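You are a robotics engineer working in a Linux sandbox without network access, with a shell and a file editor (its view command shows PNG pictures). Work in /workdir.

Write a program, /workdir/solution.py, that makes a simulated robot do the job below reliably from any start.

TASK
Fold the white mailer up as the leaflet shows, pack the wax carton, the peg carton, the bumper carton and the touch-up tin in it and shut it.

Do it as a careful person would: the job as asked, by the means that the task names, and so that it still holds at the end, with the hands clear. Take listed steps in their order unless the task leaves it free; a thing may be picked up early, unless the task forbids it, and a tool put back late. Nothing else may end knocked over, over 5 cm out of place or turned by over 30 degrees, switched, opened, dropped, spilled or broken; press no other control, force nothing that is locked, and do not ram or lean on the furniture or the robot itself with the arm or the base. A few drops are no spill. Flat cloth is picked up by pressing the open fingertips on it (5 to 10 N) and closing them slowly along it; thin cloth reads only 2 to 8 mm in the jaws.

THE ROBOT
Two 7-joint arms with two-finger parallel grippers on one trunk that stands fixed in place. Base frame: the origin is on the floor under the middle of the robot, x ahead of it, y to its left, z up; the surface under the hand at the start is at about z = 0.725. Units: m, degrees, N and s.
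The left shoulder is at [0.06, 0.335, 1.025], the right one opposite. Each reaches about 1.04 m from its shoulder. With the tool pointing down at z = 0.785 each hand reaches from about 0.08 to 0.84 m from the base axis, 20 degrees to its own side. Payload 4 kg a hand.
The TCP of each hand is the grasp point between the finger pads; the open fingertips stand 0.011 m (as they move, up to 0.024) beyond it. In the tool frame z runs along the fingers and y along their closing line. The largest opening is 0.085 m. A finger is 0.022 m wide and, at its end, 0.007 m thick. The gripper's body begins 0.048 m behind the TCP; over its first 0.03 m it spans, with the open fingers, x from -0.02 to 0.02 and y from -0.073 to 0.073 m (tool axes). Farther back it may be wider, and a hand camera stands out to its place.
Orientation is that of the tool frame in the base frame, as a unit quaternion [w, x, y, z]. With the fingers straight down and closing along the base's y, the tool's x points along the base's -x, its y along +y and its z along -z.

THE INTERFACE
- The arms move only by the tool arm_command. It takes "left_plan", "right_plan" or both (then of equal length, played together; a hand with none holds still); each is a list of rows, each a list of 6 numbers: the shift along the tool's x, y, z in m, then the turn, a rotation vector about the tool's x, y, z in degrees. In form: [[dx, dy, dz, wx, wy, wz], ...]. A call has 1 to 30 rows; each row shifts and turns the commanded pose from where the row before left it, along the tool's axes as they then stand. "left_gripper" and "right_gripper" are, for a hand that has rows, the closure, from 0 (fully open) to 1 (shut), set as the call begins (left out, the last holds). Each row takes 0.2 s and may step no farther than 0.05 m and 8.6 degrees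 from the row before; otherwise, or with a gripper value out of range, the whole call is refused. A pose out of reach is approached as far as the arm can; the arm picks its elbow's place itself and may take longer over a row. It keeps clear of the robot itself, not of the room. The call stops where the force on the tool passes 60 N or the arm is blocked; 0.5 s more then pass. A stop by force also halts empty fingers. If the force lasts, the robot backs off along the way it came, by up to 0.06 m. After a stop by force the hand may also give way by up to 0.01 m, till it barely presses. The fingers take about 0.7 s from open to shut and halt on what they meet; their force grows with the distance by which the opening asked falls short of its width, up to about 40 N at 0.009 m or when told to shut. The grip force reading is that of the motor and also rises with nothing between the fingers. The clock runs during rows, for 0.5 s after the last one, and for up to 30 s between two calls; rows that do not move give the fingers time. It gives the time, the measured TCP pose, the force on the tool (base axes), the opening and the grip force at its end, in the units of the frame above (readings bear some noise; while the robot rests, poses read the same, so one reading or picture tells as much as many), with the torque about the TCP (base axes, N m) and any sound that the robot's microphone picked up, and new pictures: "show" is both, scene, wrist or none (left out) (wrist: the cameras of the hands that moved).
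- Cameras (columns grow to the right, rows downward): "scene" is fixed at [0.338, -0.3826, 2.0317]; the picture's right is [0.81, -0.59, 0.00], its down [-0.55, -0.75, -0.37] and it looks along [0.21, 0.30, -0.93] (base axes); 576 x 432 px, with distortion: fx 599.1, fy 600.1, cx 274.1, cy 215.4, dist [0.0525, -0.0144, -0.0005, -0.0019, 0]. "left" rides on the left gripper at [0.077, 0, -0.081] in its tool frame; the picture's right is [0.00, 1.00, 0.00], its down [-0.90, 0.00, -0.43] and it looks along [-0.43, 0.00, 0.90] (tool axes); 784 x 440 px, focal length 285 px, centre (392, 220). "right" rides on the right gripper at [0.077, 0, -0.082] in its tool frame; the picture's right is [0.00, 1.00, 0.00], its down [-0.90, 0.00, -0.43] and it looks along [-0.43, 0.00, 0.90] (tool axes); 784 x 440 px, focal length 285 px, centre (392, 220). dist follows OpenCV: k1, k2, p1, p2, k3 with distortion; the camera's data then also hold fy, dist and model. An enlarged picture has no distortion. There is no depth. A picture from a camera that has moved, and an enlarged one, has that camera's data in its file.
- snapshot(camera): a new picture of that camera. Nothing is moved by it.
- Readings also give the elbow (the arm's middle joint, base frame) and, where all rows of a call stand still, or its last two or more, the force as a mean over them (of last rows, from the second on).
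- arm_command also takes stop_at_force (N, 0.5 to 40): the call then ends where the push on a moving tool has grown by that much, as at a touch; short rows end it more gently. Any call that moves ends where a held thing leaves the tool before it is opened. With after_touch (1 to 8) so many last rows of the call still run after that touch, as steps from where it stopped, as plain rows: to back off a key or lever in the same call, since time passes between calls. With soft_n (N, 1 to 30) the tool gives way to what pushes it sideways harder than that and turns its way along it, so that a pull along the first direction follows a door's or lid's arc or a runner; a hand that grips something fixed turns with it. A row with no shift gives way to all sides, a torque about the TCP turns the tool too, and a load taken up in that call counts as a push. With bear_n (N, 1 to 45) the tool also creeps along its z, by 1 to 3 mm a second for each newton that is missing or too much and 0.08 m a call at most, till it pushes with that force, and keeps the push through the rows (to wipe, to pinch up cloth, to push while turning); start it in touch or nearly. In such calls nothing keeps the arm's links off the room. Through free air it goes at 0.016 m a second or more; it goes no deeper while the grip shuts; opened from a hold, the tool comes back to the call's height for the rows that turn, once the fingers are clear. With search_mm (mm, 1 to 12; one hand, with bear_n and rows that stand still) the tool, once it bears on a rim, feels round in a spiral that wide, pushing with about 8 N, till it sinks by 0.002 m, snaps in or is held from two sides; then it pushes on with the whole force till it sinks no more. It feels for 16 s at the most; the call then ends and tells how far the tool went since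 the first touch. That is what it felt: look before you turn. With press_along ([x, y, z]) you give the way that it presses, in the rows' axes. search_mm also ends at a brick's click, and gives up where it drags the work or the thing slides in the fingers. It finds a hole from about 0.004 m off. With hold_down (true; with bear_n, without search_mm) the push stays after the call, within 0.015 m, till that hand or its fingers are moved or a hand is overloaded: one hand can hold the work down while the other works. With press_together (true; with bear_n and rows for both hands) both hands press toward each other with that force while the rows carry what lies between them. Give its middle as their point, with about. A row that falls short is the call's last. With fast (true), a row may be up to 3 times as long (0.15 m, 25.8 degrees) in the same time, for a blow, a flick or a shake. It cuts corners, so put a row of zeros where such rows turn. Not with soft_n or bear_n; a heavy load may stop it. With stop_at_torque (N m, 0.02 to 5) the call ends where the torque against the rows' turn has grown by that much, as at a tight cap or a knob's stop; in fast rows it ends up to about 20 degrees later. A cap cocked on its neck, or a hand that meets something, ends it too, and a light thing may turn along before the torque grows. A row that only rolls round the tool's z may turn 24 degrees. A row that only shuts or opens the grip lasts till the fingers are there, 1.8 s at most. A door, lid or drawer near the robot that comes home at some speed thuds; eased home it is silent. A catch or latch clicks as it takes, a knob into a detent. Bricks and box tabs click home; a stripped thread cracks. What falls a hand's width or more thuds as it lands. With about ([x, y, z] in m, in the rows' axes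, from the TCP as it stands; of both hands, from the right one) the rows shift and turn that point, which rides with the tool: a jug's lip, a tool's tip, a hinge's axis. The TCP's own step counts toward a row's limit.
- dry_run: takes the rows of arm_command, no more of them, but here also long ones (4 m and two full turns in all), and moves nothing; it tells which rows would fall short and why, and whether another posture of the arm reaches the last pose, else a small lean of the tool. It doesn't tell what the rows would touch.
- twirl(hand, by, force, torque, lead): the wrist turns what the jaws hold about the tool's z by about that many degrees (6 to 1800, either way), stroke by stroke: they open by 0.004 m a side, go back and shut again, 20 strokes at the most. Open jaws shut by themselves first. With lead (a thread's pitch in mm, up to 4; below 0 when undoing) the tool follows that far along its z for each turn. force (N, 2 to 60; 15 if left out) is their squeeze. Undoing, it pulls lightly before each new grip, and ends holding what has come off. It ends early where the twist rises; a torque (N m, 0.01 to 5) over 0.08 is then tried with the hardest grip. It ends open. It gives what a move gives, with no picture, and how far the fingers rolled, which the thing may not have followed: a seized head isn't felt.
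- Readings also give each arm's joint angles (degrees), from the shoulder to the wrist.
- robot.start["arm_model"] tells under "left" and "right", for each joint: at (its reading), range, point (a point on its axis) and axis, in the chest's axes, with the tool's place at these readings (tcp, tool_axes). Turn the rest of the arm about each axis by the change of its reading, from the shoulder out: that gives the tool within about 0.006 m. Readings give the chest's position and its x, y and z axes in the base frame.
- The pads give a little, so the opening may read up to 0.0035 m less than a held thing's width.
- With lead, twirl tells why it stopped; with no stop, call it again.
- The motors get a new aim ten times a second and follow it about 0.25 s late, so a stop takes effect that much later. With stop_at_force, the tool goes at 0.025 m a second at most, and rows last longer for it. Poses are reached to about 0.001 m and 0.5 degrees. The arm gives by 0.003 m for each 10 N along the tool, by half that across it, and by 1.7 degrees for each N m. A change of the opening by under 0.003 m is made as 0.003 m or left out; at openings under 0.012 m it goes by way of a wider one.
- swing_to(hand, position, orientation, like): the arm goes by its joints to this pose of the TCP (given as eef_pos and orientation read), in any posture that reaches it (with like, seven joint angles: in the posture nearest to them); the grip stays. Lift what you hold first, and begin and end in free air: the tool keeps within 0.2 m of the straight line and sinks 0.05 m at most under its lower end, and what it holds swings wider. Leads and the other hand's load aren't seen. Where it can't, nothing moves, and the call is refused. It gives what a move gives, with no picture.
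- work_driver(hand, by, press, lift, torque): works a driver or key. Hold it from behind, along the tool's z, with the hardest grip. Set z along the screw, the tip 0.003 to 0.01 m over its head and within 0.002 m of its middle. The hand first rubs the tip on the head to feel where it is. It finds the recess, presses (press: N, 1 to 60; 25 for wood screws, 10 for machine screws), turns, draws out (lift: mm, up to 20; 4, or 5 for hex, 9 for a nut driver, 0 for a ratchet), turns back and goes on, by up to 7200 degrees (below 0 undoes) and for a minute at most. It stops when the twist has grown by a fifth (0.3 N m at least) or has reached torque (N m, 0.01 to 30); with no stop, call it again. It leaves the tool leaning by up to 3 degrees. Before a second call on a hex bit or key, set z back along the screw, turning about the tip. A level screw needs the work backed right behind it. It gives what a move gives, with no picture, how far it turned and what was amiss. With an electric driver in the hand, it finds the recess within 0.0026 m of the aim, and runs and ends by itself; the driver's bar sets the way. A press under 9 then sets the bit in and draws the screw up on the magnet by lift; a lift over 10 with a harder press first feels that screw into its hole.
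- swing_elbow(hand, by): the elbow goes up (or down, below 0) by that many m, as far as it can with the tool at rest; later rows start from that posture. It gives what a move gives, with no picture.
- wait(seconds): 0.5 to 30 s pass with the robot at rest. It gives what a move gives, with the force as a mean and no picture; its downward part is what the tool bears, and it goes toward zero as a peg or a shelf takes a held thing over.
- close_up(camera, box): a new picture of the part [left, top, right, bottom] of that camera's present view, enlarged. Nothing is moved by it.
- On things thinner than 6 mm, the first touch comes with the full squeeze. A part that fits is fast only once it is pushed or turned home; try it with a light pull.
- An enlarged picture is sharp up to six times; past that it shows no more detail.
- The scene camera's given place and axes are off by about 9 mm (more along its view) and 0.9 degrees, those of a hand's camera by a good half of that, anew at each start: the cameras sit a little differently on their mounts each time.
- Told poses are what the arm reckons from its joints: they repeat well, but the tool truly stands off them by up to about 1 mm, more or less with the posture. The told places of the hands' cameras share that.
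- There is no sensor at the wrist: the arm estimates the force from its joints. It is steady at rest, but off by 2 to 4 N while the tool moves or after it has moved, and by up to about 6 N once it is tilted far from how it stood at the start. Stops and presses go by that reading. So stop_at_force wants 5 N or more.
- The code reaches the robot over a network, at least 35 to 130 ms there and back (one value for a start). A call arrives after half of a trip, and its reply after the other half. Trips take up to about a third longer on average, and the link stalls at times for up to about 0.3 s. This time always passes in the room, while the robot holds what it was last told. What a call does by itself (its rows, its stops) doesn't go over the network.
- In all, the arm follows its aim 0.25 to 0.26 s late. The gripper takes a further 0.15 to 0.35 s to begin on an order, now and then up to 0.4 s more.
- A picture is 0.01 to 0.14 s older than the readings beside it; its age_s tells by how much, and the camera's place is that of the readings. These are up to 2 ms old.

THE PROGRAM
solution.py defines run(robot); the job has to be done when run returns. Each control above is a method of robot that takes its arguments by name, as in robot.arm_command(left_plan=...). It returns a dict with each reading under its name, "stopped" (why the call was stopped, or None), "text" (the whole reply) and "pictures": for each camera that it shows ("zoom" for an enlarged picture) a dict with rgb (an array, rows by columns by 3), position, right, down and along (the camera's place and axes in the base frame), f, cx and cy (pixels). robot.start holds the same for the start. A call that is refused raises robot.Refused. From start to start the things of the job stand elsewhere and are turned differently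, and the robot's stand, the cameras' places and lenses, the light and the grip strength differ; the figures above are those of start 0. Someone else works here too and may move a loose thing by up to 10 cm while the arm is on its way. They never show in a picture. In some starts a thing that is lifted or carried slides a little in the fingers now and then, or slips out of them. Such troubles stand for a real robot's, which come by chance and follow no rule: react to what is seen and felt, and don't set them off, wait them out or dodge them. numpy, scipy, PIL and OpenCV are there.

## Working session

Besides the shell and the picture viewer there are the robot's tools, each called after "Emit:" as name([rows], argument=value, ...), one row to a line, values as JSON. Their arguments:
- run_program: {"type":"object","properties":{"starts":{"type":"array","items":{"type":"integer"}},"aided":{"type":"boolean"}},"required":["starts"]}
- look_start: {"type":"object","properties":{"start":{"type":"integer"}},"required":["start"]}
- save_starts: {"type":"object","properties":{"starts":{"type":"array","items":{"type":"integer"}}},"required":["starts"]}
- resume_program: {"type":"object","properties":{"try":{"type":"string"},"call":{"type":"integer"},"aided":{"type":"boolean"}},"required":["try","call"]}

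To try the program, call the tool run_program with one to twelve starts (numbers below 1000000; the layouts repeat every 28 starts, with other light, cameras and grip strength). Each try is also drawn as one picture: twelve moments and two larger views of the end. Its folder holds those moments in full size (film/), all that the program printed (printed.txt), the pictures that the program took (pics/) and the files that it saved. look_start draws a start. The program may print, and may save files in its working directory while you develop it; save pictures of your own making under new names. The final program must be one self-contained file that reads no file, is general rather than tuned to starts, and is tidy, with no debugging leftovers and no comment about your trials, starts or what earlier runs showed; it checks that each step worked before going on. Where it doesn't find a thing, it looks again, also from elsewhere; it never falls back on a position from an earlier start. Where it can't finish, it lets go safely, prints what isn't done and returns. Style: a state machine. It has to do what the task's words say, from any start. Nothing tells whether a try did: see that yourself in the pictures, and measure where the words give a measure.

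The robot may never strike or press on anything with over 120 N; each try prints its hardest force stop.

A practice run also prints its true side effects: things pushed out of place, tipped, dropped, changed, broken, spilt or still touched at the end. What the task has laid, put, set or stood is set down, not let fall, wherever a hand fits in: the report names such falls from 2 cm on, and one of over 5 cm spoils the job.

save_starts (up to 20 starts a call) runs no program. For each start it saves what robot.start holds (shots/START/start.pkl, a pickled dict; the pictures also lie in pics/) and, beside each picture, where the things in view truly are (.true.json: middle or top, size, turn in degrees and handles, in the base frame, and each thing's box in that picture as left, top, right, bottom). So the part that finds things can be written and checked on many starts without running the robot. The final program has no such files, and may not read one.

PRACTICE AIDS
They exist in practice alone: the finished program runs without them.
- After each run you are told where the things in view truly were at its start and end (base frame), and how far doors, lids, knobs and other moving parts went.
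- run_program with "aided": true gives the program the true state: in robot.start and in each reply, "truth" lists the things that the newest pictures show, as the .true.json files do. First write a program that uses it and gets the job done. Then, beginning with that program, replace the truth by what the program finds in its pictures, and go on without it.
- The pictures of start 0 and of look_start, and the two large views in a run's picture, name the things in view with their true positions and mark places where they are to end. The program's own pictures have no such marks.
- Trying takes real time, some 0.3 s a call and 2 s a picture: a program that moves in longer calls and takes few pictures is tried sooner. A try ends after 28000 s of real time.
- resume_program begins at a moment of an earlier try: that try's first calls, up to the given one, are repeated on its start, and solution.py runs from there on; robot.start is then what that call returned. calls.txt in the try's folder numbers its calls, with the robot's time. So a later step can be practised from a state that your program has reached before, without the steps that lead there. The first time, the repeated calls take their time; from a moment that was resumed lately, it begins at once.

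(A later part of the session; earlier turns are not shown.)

```bash
cd /workdir/dev; cat f1.py
```

```text
# ---------------------------------------------------------------- fingers on card

UP = np.array([0, 0, 1.])


def pressing(R, width, point, normal, finger=0):
    """Pose with axes R whose fingertips (or the one on side `finger` of the tool's y) rest on a face at `point`."""
    n = R.T @ normal
    middle, half = (finger * (width / 2 + 3.4), 3.4) if finger else (0, width / 2 + 6.8)
    return placed(R, point + normal * (11 * abs(n[0]) + half * abs(n[1])), (0, middle, tip_reach(width)))


def tip_at(R, point, width=0):
    return placed(R, point, (0, 0, tip_reach(width)))


class Edge:
    """A free edge of the flat blank, with poses in its frame: x inward, z up."""

    def __init__(self, M, point, inward, width=32, swapped=False):
        self.frame, self.width, self.swapped = M @ pose((*point, 0), spin((0, 0, inward))), width, swapped

    def corners(self, a, b, tilt=0):
        """The leading corners of the two fingertips at (inward, up) a and b."""
        du, dz = np.subtract(a, b) if self.swapped else np.subtract(b, a)
        y = unit((du, -math.sqrt((self.width + 6.8) ** 2 - du ** 2 - dz ** 2), dz))
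        z = np.array([sin(tilt), 0, -cos(tilt)])
        z = unit(z - y * (y @ z))
        middle = ((a[0] + b[0]) / 2, 0, (a[1] + b[1]) / 2)
        return self.frame @ placed(np.column_stack([np.cross(y, z), y, z]), middle, (11, 0, tip_reach(self.width)))

    def above(self, height=120):
        return self.corners((-9, height), (-9, height))

    def rocked(self, inward, tilt):
        return self.corners(*[(inward, .5 + 22 * sin(tilt))] * 2, tilt)

    def ramp(self, length, angle, tilt, bite):
        """The sides of the fingers carry the edge of a panel that is raised by `angle`."""
        reach = length - bite
        tip = (length - reach * cos(angle) - 1.5 * sin(angle) + 8 * sin(tilt),
               2.5 + reach * sin(angle) - 1.5 * cos(angle) - 8 * cos(tilt))
        return self.corners(tip, tip, tilt)

    def face(self, hinge, angle, radius, tilt):
        """The fingertips on the outside of a panel that turns about the hinge (inward, up)."""
        normal = np.array([-sin(angle), 0, -cos(angle)])
        point = (hinge[0], 0, hinge[1]) + radius * np.array([-cos(angle), 0, sin(angle)]) + 1.5 * normal
        return self.frame @ pressing(leaning(tilt, 180, 0), self.width, point, normal)


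def take_edge(arms, hand, edge, bite):
    """One fingertip lifts the edge by friction, the other slips under it, and the hand rocks in."""
    at = edge.corners
    arms.move(hand, at((-7, 4), (-11, 5)), rest=1)
    arms.move(hand, at((-7, -1.5), (-11, 1)), rest=1); rep('table')
    arms.move(hand, at((bite, -1.5), (bite - 4, 1)), step=4, turn=6, rest=1); rep('bite')
    arms.move(hand, at((bite, 5.5), (bite - 4, .5)), at((bite, 5.5), (bite, 0)), at((bite - 3, 5.5), (bite, 0)),
              at((bite - 2, 2.5), (bite, 2.5), 7), edge.rocked(bite + 1, 14), edge.rocked(bite + 3, 22), step=3, turn=4); rep('edge')


def pressed(hand, T, depth):
    """The aim that presses straight down at T: the arm's give makes the force, and it gives outward too."""
    return shifted(T, np.r_[unit(SHOULDER[hand] - T[:2, 3]) * .4, -1] * depth)


def hold(arms, hand, T, depth=22):
    """Press the work down at T till `let_go`."""
    arms.move(hand, raised(T, 3), rest=1)
    arms.move(hand, T, pressed(hand, T, depth), step=6, rest=1); rep('held')


def let_go(arms, hand, T, height=150):
    arms.move(hand, T, raised(T, 10), raised(T, height), step=25)


def holder(M, side, point, tilt):
    """Shut fingers on the card at `point`, leaning toward their own side, the camera looking across."""
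    return M @ mirrored(pressing(leaning(tilt, 0, 180), 0, np.array([*point, 3.]), UP), side)


def leave_wall(arms, hand, back=110):
    T = arms.pose(hand)
    arms.move(hand, T, step=8)
    arms.move(hand, T, width=42, rest=3)
    arms.move(hand, backed(T, back), step=25); rep('left')


# ---------------------------------------------------------------- front and back walls, ears

# The stages of raising a short panel by its edge: its fold, the fingers' lean and how far they reach under it.
SHORT_RAMP = ((20, 28, 6), (25, 32, 6), (30, 35, 5), (40, 35, 5), (55, 35, 4))


def lid_frame(wall, lid=0):
    """Where the flat lid's points are once the back wall and the lid's own crease are folded."""
    hinge = lambda y, angle: pose((0, y, 1.5), spin((angle, 0, 0))) @ pose((0, -y, -1.5))
    return hinge(66.4, wall) @ hinge(134.3, lid)


def wing_grip(wall, lid, wing, push=0):
    """The right hand's grip on the lid's right wing at these three folds, pushed toward the lid's hinge."""
    return (lid_frame(wall, lid) @ pose((97, 216 - push, 1.5), spin((0, -wing, 0)))
            @ pose((62, 2, 0), axes((-cos(10), -sin(10), 0), (0, 1, 0))))


def lift_wing(arms, M):
    """Bend the lid's right wing off the table, as a handle for the back wall."""
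    edge, length = Edge(M, (156.6, 215), 180, 26, True), 59.6
    H = holder(M, -1, (55, 190), 30)
    arms.travel({'left': raised(H, 150), 'right': edge.above()}, widths={'left': 0, 'right': edge.width})
    hold(arms, 'left', H, 26)
    take_edge(arms, 'right', edge, 5)
    arms.move('right', *[edge.ramp(length, *k) for k in SHORT_RAMP], step=4, turn=4)
    arms.move('right', *[edge.face((length, 1.5), angle, radius, 30) for angle, radius in
                         ((60, 46), (70, 46), (80, 46), (92, 46), (92, 46), (70, 46), (45, 50), (45, 100))]); rep('wing')
    arms.move('right', raised(arms.aim['right'], 70))
    let_go(arms, 'left', H, 110)


def raise_back(arms, M, wing):
    """Swing the back wall well past upright by the lid's wing, so that it springs back to upright."""
    H = M @ pressing(leaning(25, -100, -90), 0, np.array([-50, -38, 3.]), UP)
    at = lambda *k: M @ wing_grip(*k)
    arms.travel({'left': raised(H, 60), 'right': backed(at(0, 0, wing), 50)}, widths={'left': 0, 'right': 50})
    hold(arms, 'left', H)
    arms.move('right', at(0, 0, wing), step=15)
    arms.move('right', at(0, 0, wing), width=0, rest=3); rep('shut')
    keys = np.array([(0, 0, wing, 0), (10, 0, 52, 0), (60, -4, 28, 0), (80, -10, 18, 4), (100, -20, 10, 8),
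                     (120, -32, 5, 10), (140, -48, 5, 12), (163, -67, 5, 17)])
    crank = lambda t: at(t, *[np.interp(t, keys[:, 0], keys[:, i]) for i in (1, 2, 3)])
    arms.move('right', *map(crank, range(5, 81, 5)), step=20); rep('80')
    for t in (100, 120, 140, 163):
        arms.move('right', *map(crank, (t - 12, t - 8, t - 4, t)), step=20, rest=1); rep(f'{t}')
    arms.move('left', pressed('left', H, 14), step=6)
    arms.move('right', *[at(*k) for k in np.linspace((160, -65, 5, 8), (100, -35, 10, 0), 10)], rest=1); rep('100')
    arms.move('right', *[at(*k) for k in np.linspace((100, -35, 10, 0), (98, 0, -20, 0), 6)], rest=1); rep('straight')
    arms.move('right', at(92, -10, -5), at(86, -17, 5))
    arms.move('left', pressed('left', H, 5), step=6)
    arms.move('right', at(86, -17, 5), width=60, rest=3)
    arms.move('right', backed(at(86, -17, 5), 70))
    arms.move('right', shifted(arms.aim['right'], M[:3, :3] @ (20, -150, 110)))
    let_go(arms, 'left', H, 110)


def raise_front(arms, M):
    """Lay the front wall nearly flat on the base, so that it springs back to upright."""
    edge, length = Edge(M, (-45, -135), 90), 68.4
    H = M @ pressing(spin((6, 0, 0)) @ leaning(22, 0, -90), 0, np.array([65, 22, 3.]), UP)
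    arms.travel({'right': raised(H, 110), 'left': edge.above()}, widths={'left': edge.width, 'right': 0})
    hold(arms, 'right', H)
    take_edge(arms, 'left', edge, 8)
    arms.move('left', *[edge.ramp(length, *k) for k in SHORT_RAMP], step=4, turn=4)
    arc = lambda angle: edge.face((length, 1.5), angle, 55, np.interp(angle, [60, 120], [35, 20]))
    arms.move('left', *map(arc, range(60, 176, 5)), rest=5); rep('peak')
    arms.move('left', *map(arc, range(160, 69, -10)), edge.face((length, 1.5), 55, 60, 30))
    arms.move('left', shifted(arms.aim['left'], M[:3, :3] @ (0, -30, 120)))
    let_go(arms, 'right', H, 110)


def ear_pose(M, side, end, angle):
    """The shut fingers low on the outside of an ear (end: -1 front, 1 back) that is folded by `angle`."""
    if angle < 0:
        point, normal = np.array([89 + 63 * cos(angle), end * (68.5 - 63 * sin(angle)), 13]), np.array([0., end, 0])
    else:
        normal = np.array([sin(angle), end * cos(angle), 0])
        point = np.array([105 + 47 * cos(angle), end * (67 - 47 * sin(angle)), 13]) + 1.5 * normal
    forward = np.interp(angle, [10, 60], [0, 16]) if end > 0 else 0
    R = spin((forward, 0, 0)) @ leaning(np.interp(angle, [0, 40, 90, 150], [52, 50, 32, 5]), 0, -90)
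    return M @ mirrored(pressing(R, 0, point, normal), side)


def fold_ears(arms, M, side, ends):
    """Fold a side's ears in, well past square, while the other hand holds the blank down."""
    hand, other = HAND_OF[side], HAND_OF[-side]
    H = holder(M, -side, (215, 0), 25)
    arms.travel({other: raised(H, 130), hand: shifted(ear_pose(M, side, -1, 0), M[:3, :3] @ (side * 90, 30, 130))},
                widths={hand: 0, other: 0})
    hold(arms, other, H, 16)
    for end in ends:
        at = lambda angle: ear_pose(M, side, end, angle)
        start = shifted(at(-50), M[:3, :3] @ (0, end * 16, 0))
        arms.travel({hand: shifted(start, M[:3, :3] @ (side * 70, 0, 30))})
        arms.move(hand, start, step=25)
        arms.move(hand, *map(at, range(-50, 161, 10)), step=15, rest=1); rep('peak')
        arms.move(hand, *map(at, range(150, 59, -15)), shifted(at(60), M[:3, :3] @ (side * 90, -end * 20, 40)))
    arms.move(hand, raised(arms.aim[hand], 90))
    let_go(arms, other, H, 130)


# ---------------------------------------------------------------- side walls

SIDE = 142.3
# The stages of rolling an inner wall in: its fold, the fingertip's way down it, the hand's lean and its opening.
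ROLL = [(90, 45, 24, 72), (100, 46, 18, 72), (110, 46, 13, 68), (120, 47, 9, 60), (130, 48, 5, 50),
        (140, 51, 2, 43), (150, 55, 0, 37), (160, 57, -3, 29), (170, 57, -4, 19), (180, 57, -3, 9.3)]


def roll_pose(wall, roll, radius, tilt, width):
    """One fingertip on the inner wall, rolled over the outer wall's top; the other outside the outer wall."""
    way = lambda a: np.array([cos(a), 0, sin(a)])
    normal = way(wall + roll - 90)
    point = (108.3, 8, 1.5) + 68 * way(wall) + 6.7 * way(wall + roll / 2) + radius * way(wall + roll) + 1.5 * normal
    R = leaning(tilt, 0, -90)
    return pressing(R, width, point, normal, -1 if R[0, 1] > 0 else 1)


def side_edge(M, side):
    return Edge(M, (side * 250.6, 0), 90 + 90 * side)


def lift_side(arms, M, side):
    """Bend a side up to the ears and let it spring back half way."""
    hand, other, edge = HAND_OF[side], HAND_OF[-side], side_edge(M, side)
    H = holder(M, -side, (20, -5), 12)
    arms.travel({other: raised(H, 130), hand: edge.above(135)}, widths={other: 0, hand: edge.width})
    hold(arms, other, H)
    take_edge(arms, hand, edge, 5)
    arms.move(hand, *[edge.ramp(SIDE, *k) for k in
                      ((10, 20, 6), (14, 28, 5), (20, 35, 5), (30, 40, 5), (40, 45, 5), (50, 50, 6))], step=8, turn=5)
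    face = lambda angle, radius=112: edge.face((SIDE, 1.5), angle, radius, 50)
    arms.move(hand, *map(face, (60, 70, 80, 92)), step=12, rest=1); rep('90')
    arms.move(hand, face(75), face(55), face(35, 135), face(33, 170), raised(face(33, 170), 90))
    let_go(arms, other, H, 130)


def draw_upright(arms, M, end, lean, press):
    """The right hand grips a right ear and swings it about the crease of its wall, which leans outward by `lean`."""
    T = M @ tip_at(leaning(10, -90 * end, -90), (105.3, end * 30, 32))
    hinge = M @ pose((0, end * 66.5, 1.5))
    swung = lambda angle, down=0: raised(hinge @ pose(R=spin((end * angle, 0, 0))) @ np.linalg.inv(hinge) @ T, -down)
    arms.travel({'right': raised(swung(-lean), 90)}, widths={'right': 42})
    arms.move('right', swung(-lean), step=25, rest=1)
    arms.move('right', swung(-lean), width=0, rest=3); rep('ear')
    arms.move('right', swung(-lean / 2, 2), swung(4, 5), turn=4, rest=1); rep('swung')
    arms.move('right', swung(.5, press), rest=1); rep('upright')


def bend_side(arms, M, side):
    """Stand a half-raised side against the ears, crease its top and begin to roll it in."""
    hand, edge = HAND_OF[side], side_edge(M, side)
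    face = lambda angle, radius, tilt=50: edge.face((SIDE, 1.5), angle, radius, tilt)
    arms.move(hand, face(30, 175), face(32, 118), face(45, 112), face(60, 112), face(70, 118), face(80, 122), face(90, 124),
              step=15, rest=1); rep('90')
    top = lambda angle: edge.face((SIDE + 1, 69.5), angle, 56, np.interp(angle, [90, 200], [50, 25]))
    arms.move(hand, *map(top, range(100, 201, 10)), step=12, rest=1); rep('200')
    arms.move(hand, *map(top, range(180, 119, -20)), face(70, 120, 45), face(45, 150, 40))
    at = lambda *k: M @ mirrored(roll_pose(*k), side)
    arms.travel({hand: shifted(at(45, 55, 45, 28, 72), M[:3, :3] @ (side * 35, 0, 10))}, widths={hand: 72})
    arms.move(hand, *[at(*k, 45, 28, 72) for k in ((50, 58), (65, 62), (80, 66), (90, 72))], step=10, rest=1); rep('72')
    arms.move(hand, at(90, *ROLL[0]), at(90, *ROLL[1]), step=6, turn=5, rest=1)
    for k in ROLL[2:4]:
        arms.move(hand, at(90, *k), width=k[3], rest=1)
    rep('120')


def beside(M, side):
    return raised(side_edge(M, side).face((SIDE, 1.5), 30, 175, 50), 90)


def palm_pose(M, side, height):
    """The fingers astride a side wall, the palm over its top."""
    return M @ mirrored(tip_at(leaning(25, -90, -90), (105, 10, height), 10), side)


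def seat_side(arms, M, side):
    """Roll the inner wall down and press the wall's top till the tabs click into their slots."""
    hand = HAND_OF[side]
    for k in ROLL[4:]:
        arms.move(hand, M @ mirrored(roll_pose(90, *k), side), width=k[3], rest=2); rep(f'{k[0]}')
    arms.move(hand, palm_pose(M, side, 20), turn=6, rest=1); rep('leant')
    for height in (12, 4, -4, -12):
        arms.move(hand, palm_pose(M, side, height), step=4, rest=1); rep(f'palm {height}')


def latch(arms, M, side):
    """Squeeze the side and press it down by turns, till both of its tabs have clicked."""
    for _ in range(3):
        if arms.clicks >= 2:
            break
        for height, width in ((-12, 0), (10, 0), (10, 13), (-12, 13)):
            arms.move(HAND_OF[side], palm_pose(M, side, height), width=width, step=5, rest=2); rep(f'latch {height} {width}')


def grip_wall(arms, M, side, press=6):
    """Hold the box by a finished side wall."""
    hand = HAND_OF[side]
    T = M @ mirrored(tip_at(leaning(25, -90, -90), (105, -22, 42), 10), side)
    arms.travel({hand: backed(T, 80)}, widths={hand: 42})
    arms.move(hand, T, step=25, rest=1)
    arms.move(hand, T, width=0, rest=3)
    arms.move(hand, raised(T, -press), step=6, rest=1); rep('wall')


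def roll_left(arms, M, back_lean):
    """The right hand holds the back wall upright while the left hand forms the left side."""
    draw_upright(arms, M, 1, back_lean, 8)
    arms.travel({'left': beside(M, -1)}, widths={'left': 32})
    bend_side(arms, M, -1)
    seat_side(arms, M, -1)
    leave_wall(arms, 'right')
    latch(arms, M, -1)
    leave_wall(arms, 'left')


def roll_right(arms, M):
    """The left hand holds the finished left side while the right hand forms the right one."""
    arms.travel({'right': beside(M, 1)}, widths={'right': 32})
    grip_wall(arms, M, -1, 14)
    bend_side(arms, M, 1)
    seat_side(arms, M, 1)
    latch(arms, M, 1)
    leave_wall(arms, 'right')
    leave_wall(arms, 'left')


def press_side(arms, M, side):
    """Latch a side that stands rolled in."""
    hand, T = HAND_OF[side], palm_pose(M, side, 20)
    arms.travel({hand: backed(T, 100)}, widths={hand: 60})
    arms.move(hand, T, step=20)
    arms.move(hand, T, width=9.3, rest=3)
    arms.move(hand, palm_pose(M, side, -12), step=4, rest=1); rep('palm')
    latch(arms, M, side)
    leave_wall(arms, hand)


def stand_front(arms, M, lean):
    """The sides only roll over the ears of a wall that stands upright."""
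    draw_upright(arms, M, -1, lean, 3)
    leave_wall(arms, 'right')
```

```bash
cd /workdir/dev; cat p1.py; cat f2.py
```

```text
# ---------------------------------------------------------------- moving the blank and the four things

# The work place that suits the arms best.
WORK = pose((503, 0, TABLE), spin((0, 0, -91)))
# What the flat blank covers, and what the hands need around it: boxes of (half width, from y, to y).
BLANK = ((254, -69, 69), (169, -135, 260), (94, 0, 327))
ELBOW_ROOM = ((305, -150, 160), (235, 0, 330))


def near(point, frame, boxes, margin):
    x, y, _ = apply(np.linalg.inv(frame), point)
    return any(math.hypot(max(abs(x) - half, 0), max(low - y, y - high, 0)) < margin for half, low, high in boxes)


def lower(arms, hand, T):
    """Go gently down to T, or till the hand touches something; gives the pose reached."""
    with contextlib.suppress(Touch):
        arms.move(hand, T, step=5, rest=1, stop_at_force=9)
    return arms.aim[hand]


def bare_line(M, items):
    """Points beside the blank and the items, from near to far, across where the table's front edge may be."""
    def bare(point):
        return not near(point, M, BLANK, 30) and all(math.dist(point, item.frame[:3, 3]) > item.radius + 35 for item in items)

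    lines = [[np.array([x, side * y, TABLE]) for x in range(425, 501, 15)] for y in range(200, 441, 20) for side in (1, -1)]
    return max(([point for point in line if bare(point)] for line in lines), key=len)


def feel_work_place(arms, line):
    """Touch down along `line` till the table is felt; gives the nearest work place that has the whole base on the table."""
    for point in line:
        hand, T = 'left' if point[1] > 0 else 'right', tip_at(UPRIGHT, point)
        arms.travel({hand: raised(T, 40)}, widths={hand: 0})
        felt = lower(arms, hand, raised(T, -12))[2, 3] > T[2, 3] - 8; rep(f'probe {point} {felt} {arms.pose(hand)[2, 3] - T[2, 3]:.1f}')
        arms.move(hand, raised(T, 130 if felt else 40))
        if felt:
            return shifted(WORK, (point[0] - 425, 0, 0))
    raise Trouble("the table's edge is not found")


def blank_way(M, work):
    """The frames that the flat blank goes through to the work place, turning about its middle."""
    turn = yaw_of(np.linalg.inv(M) @ work)
    start, goal = apply(M, (0, 90, 0)), apply(work, (0, 90, 0))
    count = math.ceil(max(abs(turn) / 2.5, np.linalg.norm(goal - start) / 8, 1))
    middle = lambda share: start + (goal - start) * share - (abs(turn) / 7 * sin(180 * share), 0, 0)
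    shares = np.linspace(0, 1, count + 1)
    return [placed(spin((0, 0, turn * share)) @ M[:3, :3], middle(share), (0, 90, 0)) for share in shares], turn


PRESS_POINTS = [(x * side, y) for side in (-1, 1) for x, y in
                ((215, 0), (140, 0), (135, -100), (135, 100), (125, 215), (50, 295), (50, -100))]


def slide_blank(arms, M, work):
    """Press both hands on the flat blank, far apart, and slide it toward the work place as far as one hold can turn it."""
    way, turn = blank_way(M, work)
    way = way[:math.ceil((len(way) - 1) / max(1, math.ceil(abs(turn) / 48))) + 1]
    middle = way[len(way) // 2]
    points = [(*point, 3) for point in PRESS_POINTS if all(work[0, 3] - 38 < apply(F, (*point, 3))[0] < 740 for F in way)]
    grips = {}
    for side, hand in HAND_OF.items():
        point = min(apply(middle, points), key=lambda point: side * point[1])
        grips[hand] = np.linalg.inv(middle) @ tip_at(spin((0, 0, -side * 40)) @ UPRIGHT, point)
    at = lambda frames, depth: {hand: [pressed(hand, F @ grip, depth) for F in frames] for hand, grip in grips.items()}
    arms.travel({hand: raised(M @ grip, 60) for hand, grip in grips.items()}, widths={hand: 0 for hand in HANDS})
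    arms.follow(at([M], -3), rest=1)
    arms.follow(at([M], 10), step=5, rest=1); rep('on')
    arms.follow(at(way, 10), rest=1); rep('there')
    arms.follow(at(way[-1:], -1), step=1.3)
    arms.follow({hand: [raised(arms.aim[hand], 100)] for hand in HANDS})
    return way[-1]


def draw_back(arms, M, work, walled):
    """Bring the part-folded mailer back to the work place: by its left wall if that is finished, else by pressing on its base."""
    if walled:
        grip_wall(arms, M, -1, 0)
        arms.move('left', work @ np.linalg.inv(M) @ arms.aim['left'], step=8, turn=2.5, rest=1)
        leave_wall(arms, 'left')
        return
    grip = tip_at(leaning(0, 0, -90), (0, 5, 3), 60)
    arms.travel({'right': raised(M @ grip, 130)}, widths={'right': 60})
    hold(arms, 'right', M @ grip, 12)
    arms.move('right', pressed('right', work @ grip, 12), step=8, turn=2.5, rest=1)
    let_go(arms, 'right', work @ grip, 130)


class Item:
    """A thing to pack: its size, its hues and least saturation, where it is set down in the box and how far it is then slid."""

    def __init__(self, name, size, colour, place, slide=0):
        self.name, self.size, self.colour, self.place, self.slide = name, size, colour, place, slide
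        self.round = size[0] == size[1]
        self.radius = size[0] / 2 if self.round else math.hypot(*size[:2]) / 2
        x, y = size[0] / 2, size[1] / 2
        self.outline = np.array([(x * cos(a), y * sin(a)) for a in range(0, 360, 15)] if self.round else box(-x, x, -y, y))
        self.corners = np.array([(*point, z) for point in self.outline for z in (0, size[2])])
        self.frame = None

    @property
    def side(self):
        return -1 if self.frame[1, 3] > 0 else 1


def the_items():
    return [Item('wax carton', (90, 40, 17), ((170, 203), .15), (-30, 4), -38),
            Item('peg carton', (70, 45, 20), ((37.5, 56), .4), (28, 4), 37.5),
            Item('bumper carton', (60, 50, 18), ((-10, 18), .2), (-2.5, 31)),
            Item('touch-up tin', (50, 50, 25), ((210, 245), .2), (-2.5, -29))]


def reaches(hand, T):
    """Whether the arm is long enough for a pose, and its last joint stays short of its end."""
    sign, (ahead, aside) = np.sign(SHOULDER[hand][1]), T[:2, 3] - SHOULDER[hand]
    bearing = math.degrees(math.atan2(aside, ahead))
    last_joint = 20 + math.hypot(ahead, aside) / 5 + sign * (bearing - Arms.tilt_and_yaw(hand, T)[3])
    return last_joint < 168 and np.linalg.norm(apply(T, (0, 0, -310)) - (*SHOULDER[hand], 1025)) < 722


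def item_grip(width, turn, pitch, roll):
    """A grip in the item's frame (on the table, x along it), leaning about the closing line and across it."""
    R = spin((0, 0, turn)) @ spin((roll, 0, 0)) @ spin((0, pitch, 0)) @ axes((0, 0, -1), (1, 0, 0))
    return tip_at(R, (0, 0, 3.5 + 11 * abs(sin(pitch)) + (width / 2 + 6.8) * abs(sin(roll))), width)


def choose_grip(item):
    """The grip that the arm reaches with the least lean, as (width, turn, pitch, roll)."""
    hand = HAND_OF[item.side]
    turns = [(item.size[1], turn) for turn in (range(0, 360, 15) if item.round else (0, 180))]
    if not item.round and item.size[0] < 65:
        turns += [(item.size[0], 90), (item.size[0], 270)]

    def cost(grip):
        T = item.frame @ item_grip(*grip)
        yaw = abs(Arms.tilt_and_yaw(hand, T)[3])
        return (abs(grip[2]) + 4 * abs(grip[3]) + 2 * (grip[0] - item.size[1]) + yaw / 60 + 5 * (yaw > 290)
                + 1000 * (not reaches(hand, raised(T, 80))))

    leans = [(pitch, roll) for pitch in (8, 18, 28, 38, -18, -28, -38) for roll in (0, 5, -5, 9, -9)]
    return min((turn + lean for turn in turns for lean in leans), key=cost)


def easy(item):
    """Whether the item can go into the box with the grip that it is taken with."""
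    width, _, pitch, roll = choose_grip(item)
    return (width, pitch, roll) == (item.size[1], 8, 0)


def in_the_way(point, radius, M, work):
    """Whether a thing at `point` is where the blank will slide or the hands will work."""
    return near(point, work, ELBOW_ROOM, radius) or any(near(point, F, BLANK, radius + 8) for F in blank_way(M, work)[0])


def parking_place(item, items, M, work):
    """The nearest free spot beside the work place."""
    spots = [np.array([x, -item.side * y, TABLE]) for x in np.arange(work[0, 3] + 7, 761, 15) for y in range(290, 451, 10)]
    free = [spot for spot in spots if not in_the_way(spot, item.radius + 8, M, work)
            and reaches(HAND_OF[item.side], raised(pose(spot) @ item_grip(item.size[1], 180, 8, 0), 90))
            and all(np.linalg.norm(spot - other.frame[:3, 3]) > item.radius + other.radius + 28
                    for other in items if other is not item)]
    if not free:
        raise Trouble(f'there is no room for the {item.name}')
    return min(free, key=lambda spot: np.linalg.norm(spot - item.frame[:3, 3]))


def set_down(arms, T):
    """Lower the load till it stands, on the spot T or on whatever lies there, and let go."""
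    hand, width, _ = arms.load
    arms.move(hand, raised(T, 32), step=20, rest=1)
    T = lower(arms, hand, T)
    rep('down')
    arms.load = None
    arms.move(hand, T, width=width + 8, rest=3)
    arms.move(hand, raised(T, 35), step=15)


def put_back(arms):
    """Return the load, if it is still in the fingers, to where it was taken."""
    with contextlib.suppress(Trouble):
        if arms.load:
            hand, _, T = arms.load
            arms.move(hand, raised(arms.pose(hand), max(0, T[2, 3] + 100 - arms.pose(hand)[2, 3])), step=20)
            arms.travel({hand: raised(T, 100)})
            set_down(arms, T)
    arms.load = None


def pusher(point):
    """The upright hand with its shut fingertips at a point in the box."""
    return tip_at(leaning(0, 0, -90), point)


def leave_box(arms, hand, M):
    arms.move(hand, shifted(arms.aim[hand], M[:3, :3] @ (0, -10, 110)), step=25)


def slide_aside(arms, hand, M, item):
    """Push an item that lies in the box toward a side wall, where the open hand has no room."""
    way = np.sign(item.slide)
    start = item.place[0] - way * (item.size[1] / 2 + 11)
    at = lambda x, z: M @ pusher((start + x, item.place[1], z))
    arms.move(hand, at(-way * 12, 45), width=0, rest=3)
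    arms.move(hand, at(-way * 12, 8), step=5, stop_at_force=9)
    arms.move(hand, at(item.slide, 8), at(item.slide - way * 6, 8), step=10); rep('slid')


def drag(arms, M, start, goal):
    """While one hand holds the box, the other presses on an item that cannot be gripped and draws it to `goal`."""
    side, way = (1 if start[0] > 0 else -1), np.sign(goal[0] - start[0])
    hand = HAND_OF[side]
    at = lambda point, z: M @ tip_at(leaning(12, 90 - 90 * way, -90), (point[0] - 10 * way, point[1], z))
    H = hold_box(arms, M, -side)
    arms.travel({hand: at(start, 130)}, widths={hand: 0})
    arms.move(hand, at(start, 65), rest=1)
    points = np.linspace(start, goal, math.ceil(math.dist(start, goal) / 25) + 1)
        T = raised(lower(arms, hand, at(a, 10)), -4); rep('on top %.0f' % (T[2, 3] - TABLE - 19.5))
        end = shifted(T, M[:3, :2] @ (b - a))
        arms.move(hand, T, end, step=6, rest=1); rep('dragged')
        arms.move(hand, raised(end, 12), step=6)
    arms.move(hand, at(goal, 130), step=25)
    let_go(arms, HAND_OF[-side], H, 100)


# ---------------------------------------------------------------- the lid

def tuck_grip(side, lid, tuck, press=0):
    """A hand's grip on the tuck flap of the formed box, the camera toward its own side."""
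    flap = lid_frame(90, lid) @ pose((42, 264 - press, 1.5), spin((tuck, 0, 0)))
    return mirrored(flap @ tip_at(axes((-sin(18), -cos(18), 0), (1, 0, 0)), (0, 20, 0)), side)


def take_tuck(arms, M, side, lid, tuck):
    """Hold the box by its other side, pinch the tuck flap and stand the lid upright."""
    hand = HAND_OF[side]
    at = lambda *k: M @ tuck_grip(side, *k)
    tuck = max(tuck, -lid * .6)
    T = at(lid, tuck)
    grip_wall(arms, M, -side)
    arms.travel({hand: backed(T, 85)}, widths={hand: 60})
    arms.move(hand, T, step=25, rest=1)
    arms.move(hand, T, width=0, rest=3); rep('pinched')
    arms.move(hand, at(lid / 2, tuck / 2), at(0, 0), step=15, rest=1)


def wing_pose(M, side, angle):
    """The shut fingers on the outside of a wing of the upright lid."""
    lid = lid_frame(90, 0)
    normal = lid[:3, :3] @ (sin(angle), 0, -cos(angle))
    point = apply(lid, (97 + 46 * cos(angle), 215, 1.5 + 46 * sin(angle))) + 1.5 * normal
    R = spin((0, 0, np.interp(angle, [70, 160], [0, -28]))) @ leaning(50, 0, -90)
    return M @ mirrored(pressing(R, 0, point, normal), side)


def fold_wing(arms, M, side, lid, tuck):
    """One hand holds the lid upright while the other lays a wing flat on it, so that it springs back square."""
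    hand, other = HAND_OF[side], HAND_OF[-side]
    take_tuck(arms, M, -side, lid, tuck)
    arms.move(other, M @ tuck_grip(-side, 0, 0, 8), step=8, rest=1); rep('upright')
    leave_wall(arms, hand)
    at = lambda angle: wing_pose(M, side, angle)
    outside = shifted(at(-20), M[:3, :3] @ (side * 50, 0, 25))
    arms.travel({hand: shifted(outside, M[:3, :3] @ (side * 30, -120, 30))}, widths={hand: 0})
    arms.move(hand, outside, *map(at, range(-20, 91, 10)), step=20, rest=1); rep('90')
    arms.move(hand, *map(at, np.linspace(100, 182, 9)), step=15, rest=2); rep('peak')
    arms.move(hand, *map(at, range(165, 74, -15)), shifted(at(75), M[:3, :3] @ (side * 70, -40, 80)))
    T = M @ tuck_grip(-side, -12, 4)
    arms.move(other, M @ tuck_grip(-side, 0, 0), T, step=12)
    arms.move(other, T, width=60, rest=3)
    arms.move(other, backed(T, 85), step=25)


def bend_tuck(arms, M, lid, tuck):
    """Crease the tuck flap by bending it well past square."""
    at = lambda *k: M @ tuck_grip(-1, *k)
    take_tuck(arms, M, -1, lid, tuck)
    arms.move('left', *[at(*k) for k in np.linspace((0, 0), (-45, 116), 16)], rest=2); rep('tuck')
    arms.move('left', *[at(*k) for k in np.linspace((-45, 116), (-12, 60), 8)], rest=1)
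    arms.move('left', at(-12, 60), width=45, rest=3)
    arms.move('left', backed(at(-12, 60), 70))
    leave_wall(arms, 'right')


def lid_pose(lid, tuck, near, far):
    """One fingertip on the lid `near` its fold with the tuck flap, the other `far` down the flap; also their opening."""
    F = lid_frame(90, lid)
    a = apply(F, (0, 264 - near, 0))
    b = apply(F, (0, 264 + far * cos(tuck) + 1.5 * sin(tuck), 1.5 + far * sin(tuck) - 1.5 * cos(tuck)))
    width = np.linalg.norm(a - b)
    return tip_at(axes(np.cross(a - b, (1, 0, 0)), (-1, 0, 0)), (a + b) / 2, width), width


def hook_pose(lid, near, width, tilt=0):
    """The open hand with its far fingertip on the lid, `near` the fold with the tuck flap."""
    R = leaning(tilt, -90, 180)
    return placed(R, apply(lid_frame(90, lid), (0, 264 - near, 0)), (0, np.sign(R[1, 1]) * width / 2, tip_reach(width)))


def hold_box(arms, M, side):
    """Press on the top of a side wall, the hand leaning out of the way; gives its pose."""
    hand, H = HAND_OF[side], M @ mirrored(placed(leaning(26, 0, 0), (109.8, -30, 71), (-4, 0, tip_reach(0))), side)
    arms.travel({hand: shifted(H, M[:3, :3] @ (side * 50, 0, 70))}, widths={hand: 0})
    arms.move(hand, raised(H, 25))
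    hold(arms, hand, H, 14)
    return H


def tuck_in(arms, M, lid, tuck):
    """Draw the lid half way down, pinch its fold with the tuck flap and guide the flap in behind the front wall."""
    hook = lambda angle: M @ hook_pose(angle, 20, 84)
    behind, half = min(lid, -5) - 10, max(lid + 3, 45)
    arms.travel({'left': raised(hook(behind), 120)}, widths={'left': 84})
    arms.move('left', hook(behind), step=25); rep('behind')
    arms.move('left', *map(hook, np.linspace(behind, half, 14)), step=15, rest=1); rep('45')
    arms.move('left', M @ hook_pose(half, 26, 84, -26), rest=1)
    arms.move('left', M @ hook_pose(half, 28, 52, -26), width=52, rest=2); rep('over')
    for angle, bend in ((46, min(tuck, 60)), (48, 78), (50, 97), (54, 116), (63, 116), (71, 110)):
        T, width = lid_pose(max(angle, half + 1), bend, 28, 30)
        arms.move('left', M @ T, width=width, rest=1); rep(f'{angle} {bend:.0f} {width:.0f}')


def shut_lid(arms, M, lid, tuck):
    """While the right hand holds the box, the left tucks the flap in, unless it is in already, and presses the lid home."""
    H = hold_box(arms, M, 1)
    on_lid = lambda angle: M @ hook_pose(angle, 32, 60, -6)
    if lid < 62:
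        tuck_in(arms, M, lid, tuck)
    else:
        arms.travel({'left': raised(on_lid(72), 100)})
    arms.move('left', on_lid(72), width=60, rest=1); rep('upright')
    arms.move('left', *map(on_lid, (80, 86, 90)), step=8, rest=1); rep('down')
    arms.move('left', raised(on_lid(90), -14), step=5, rest=2); rep('pressed')
    let_go(arms, 'left', on_lid(90), 120)
    let_go(arms, 'right', H, 100)
```

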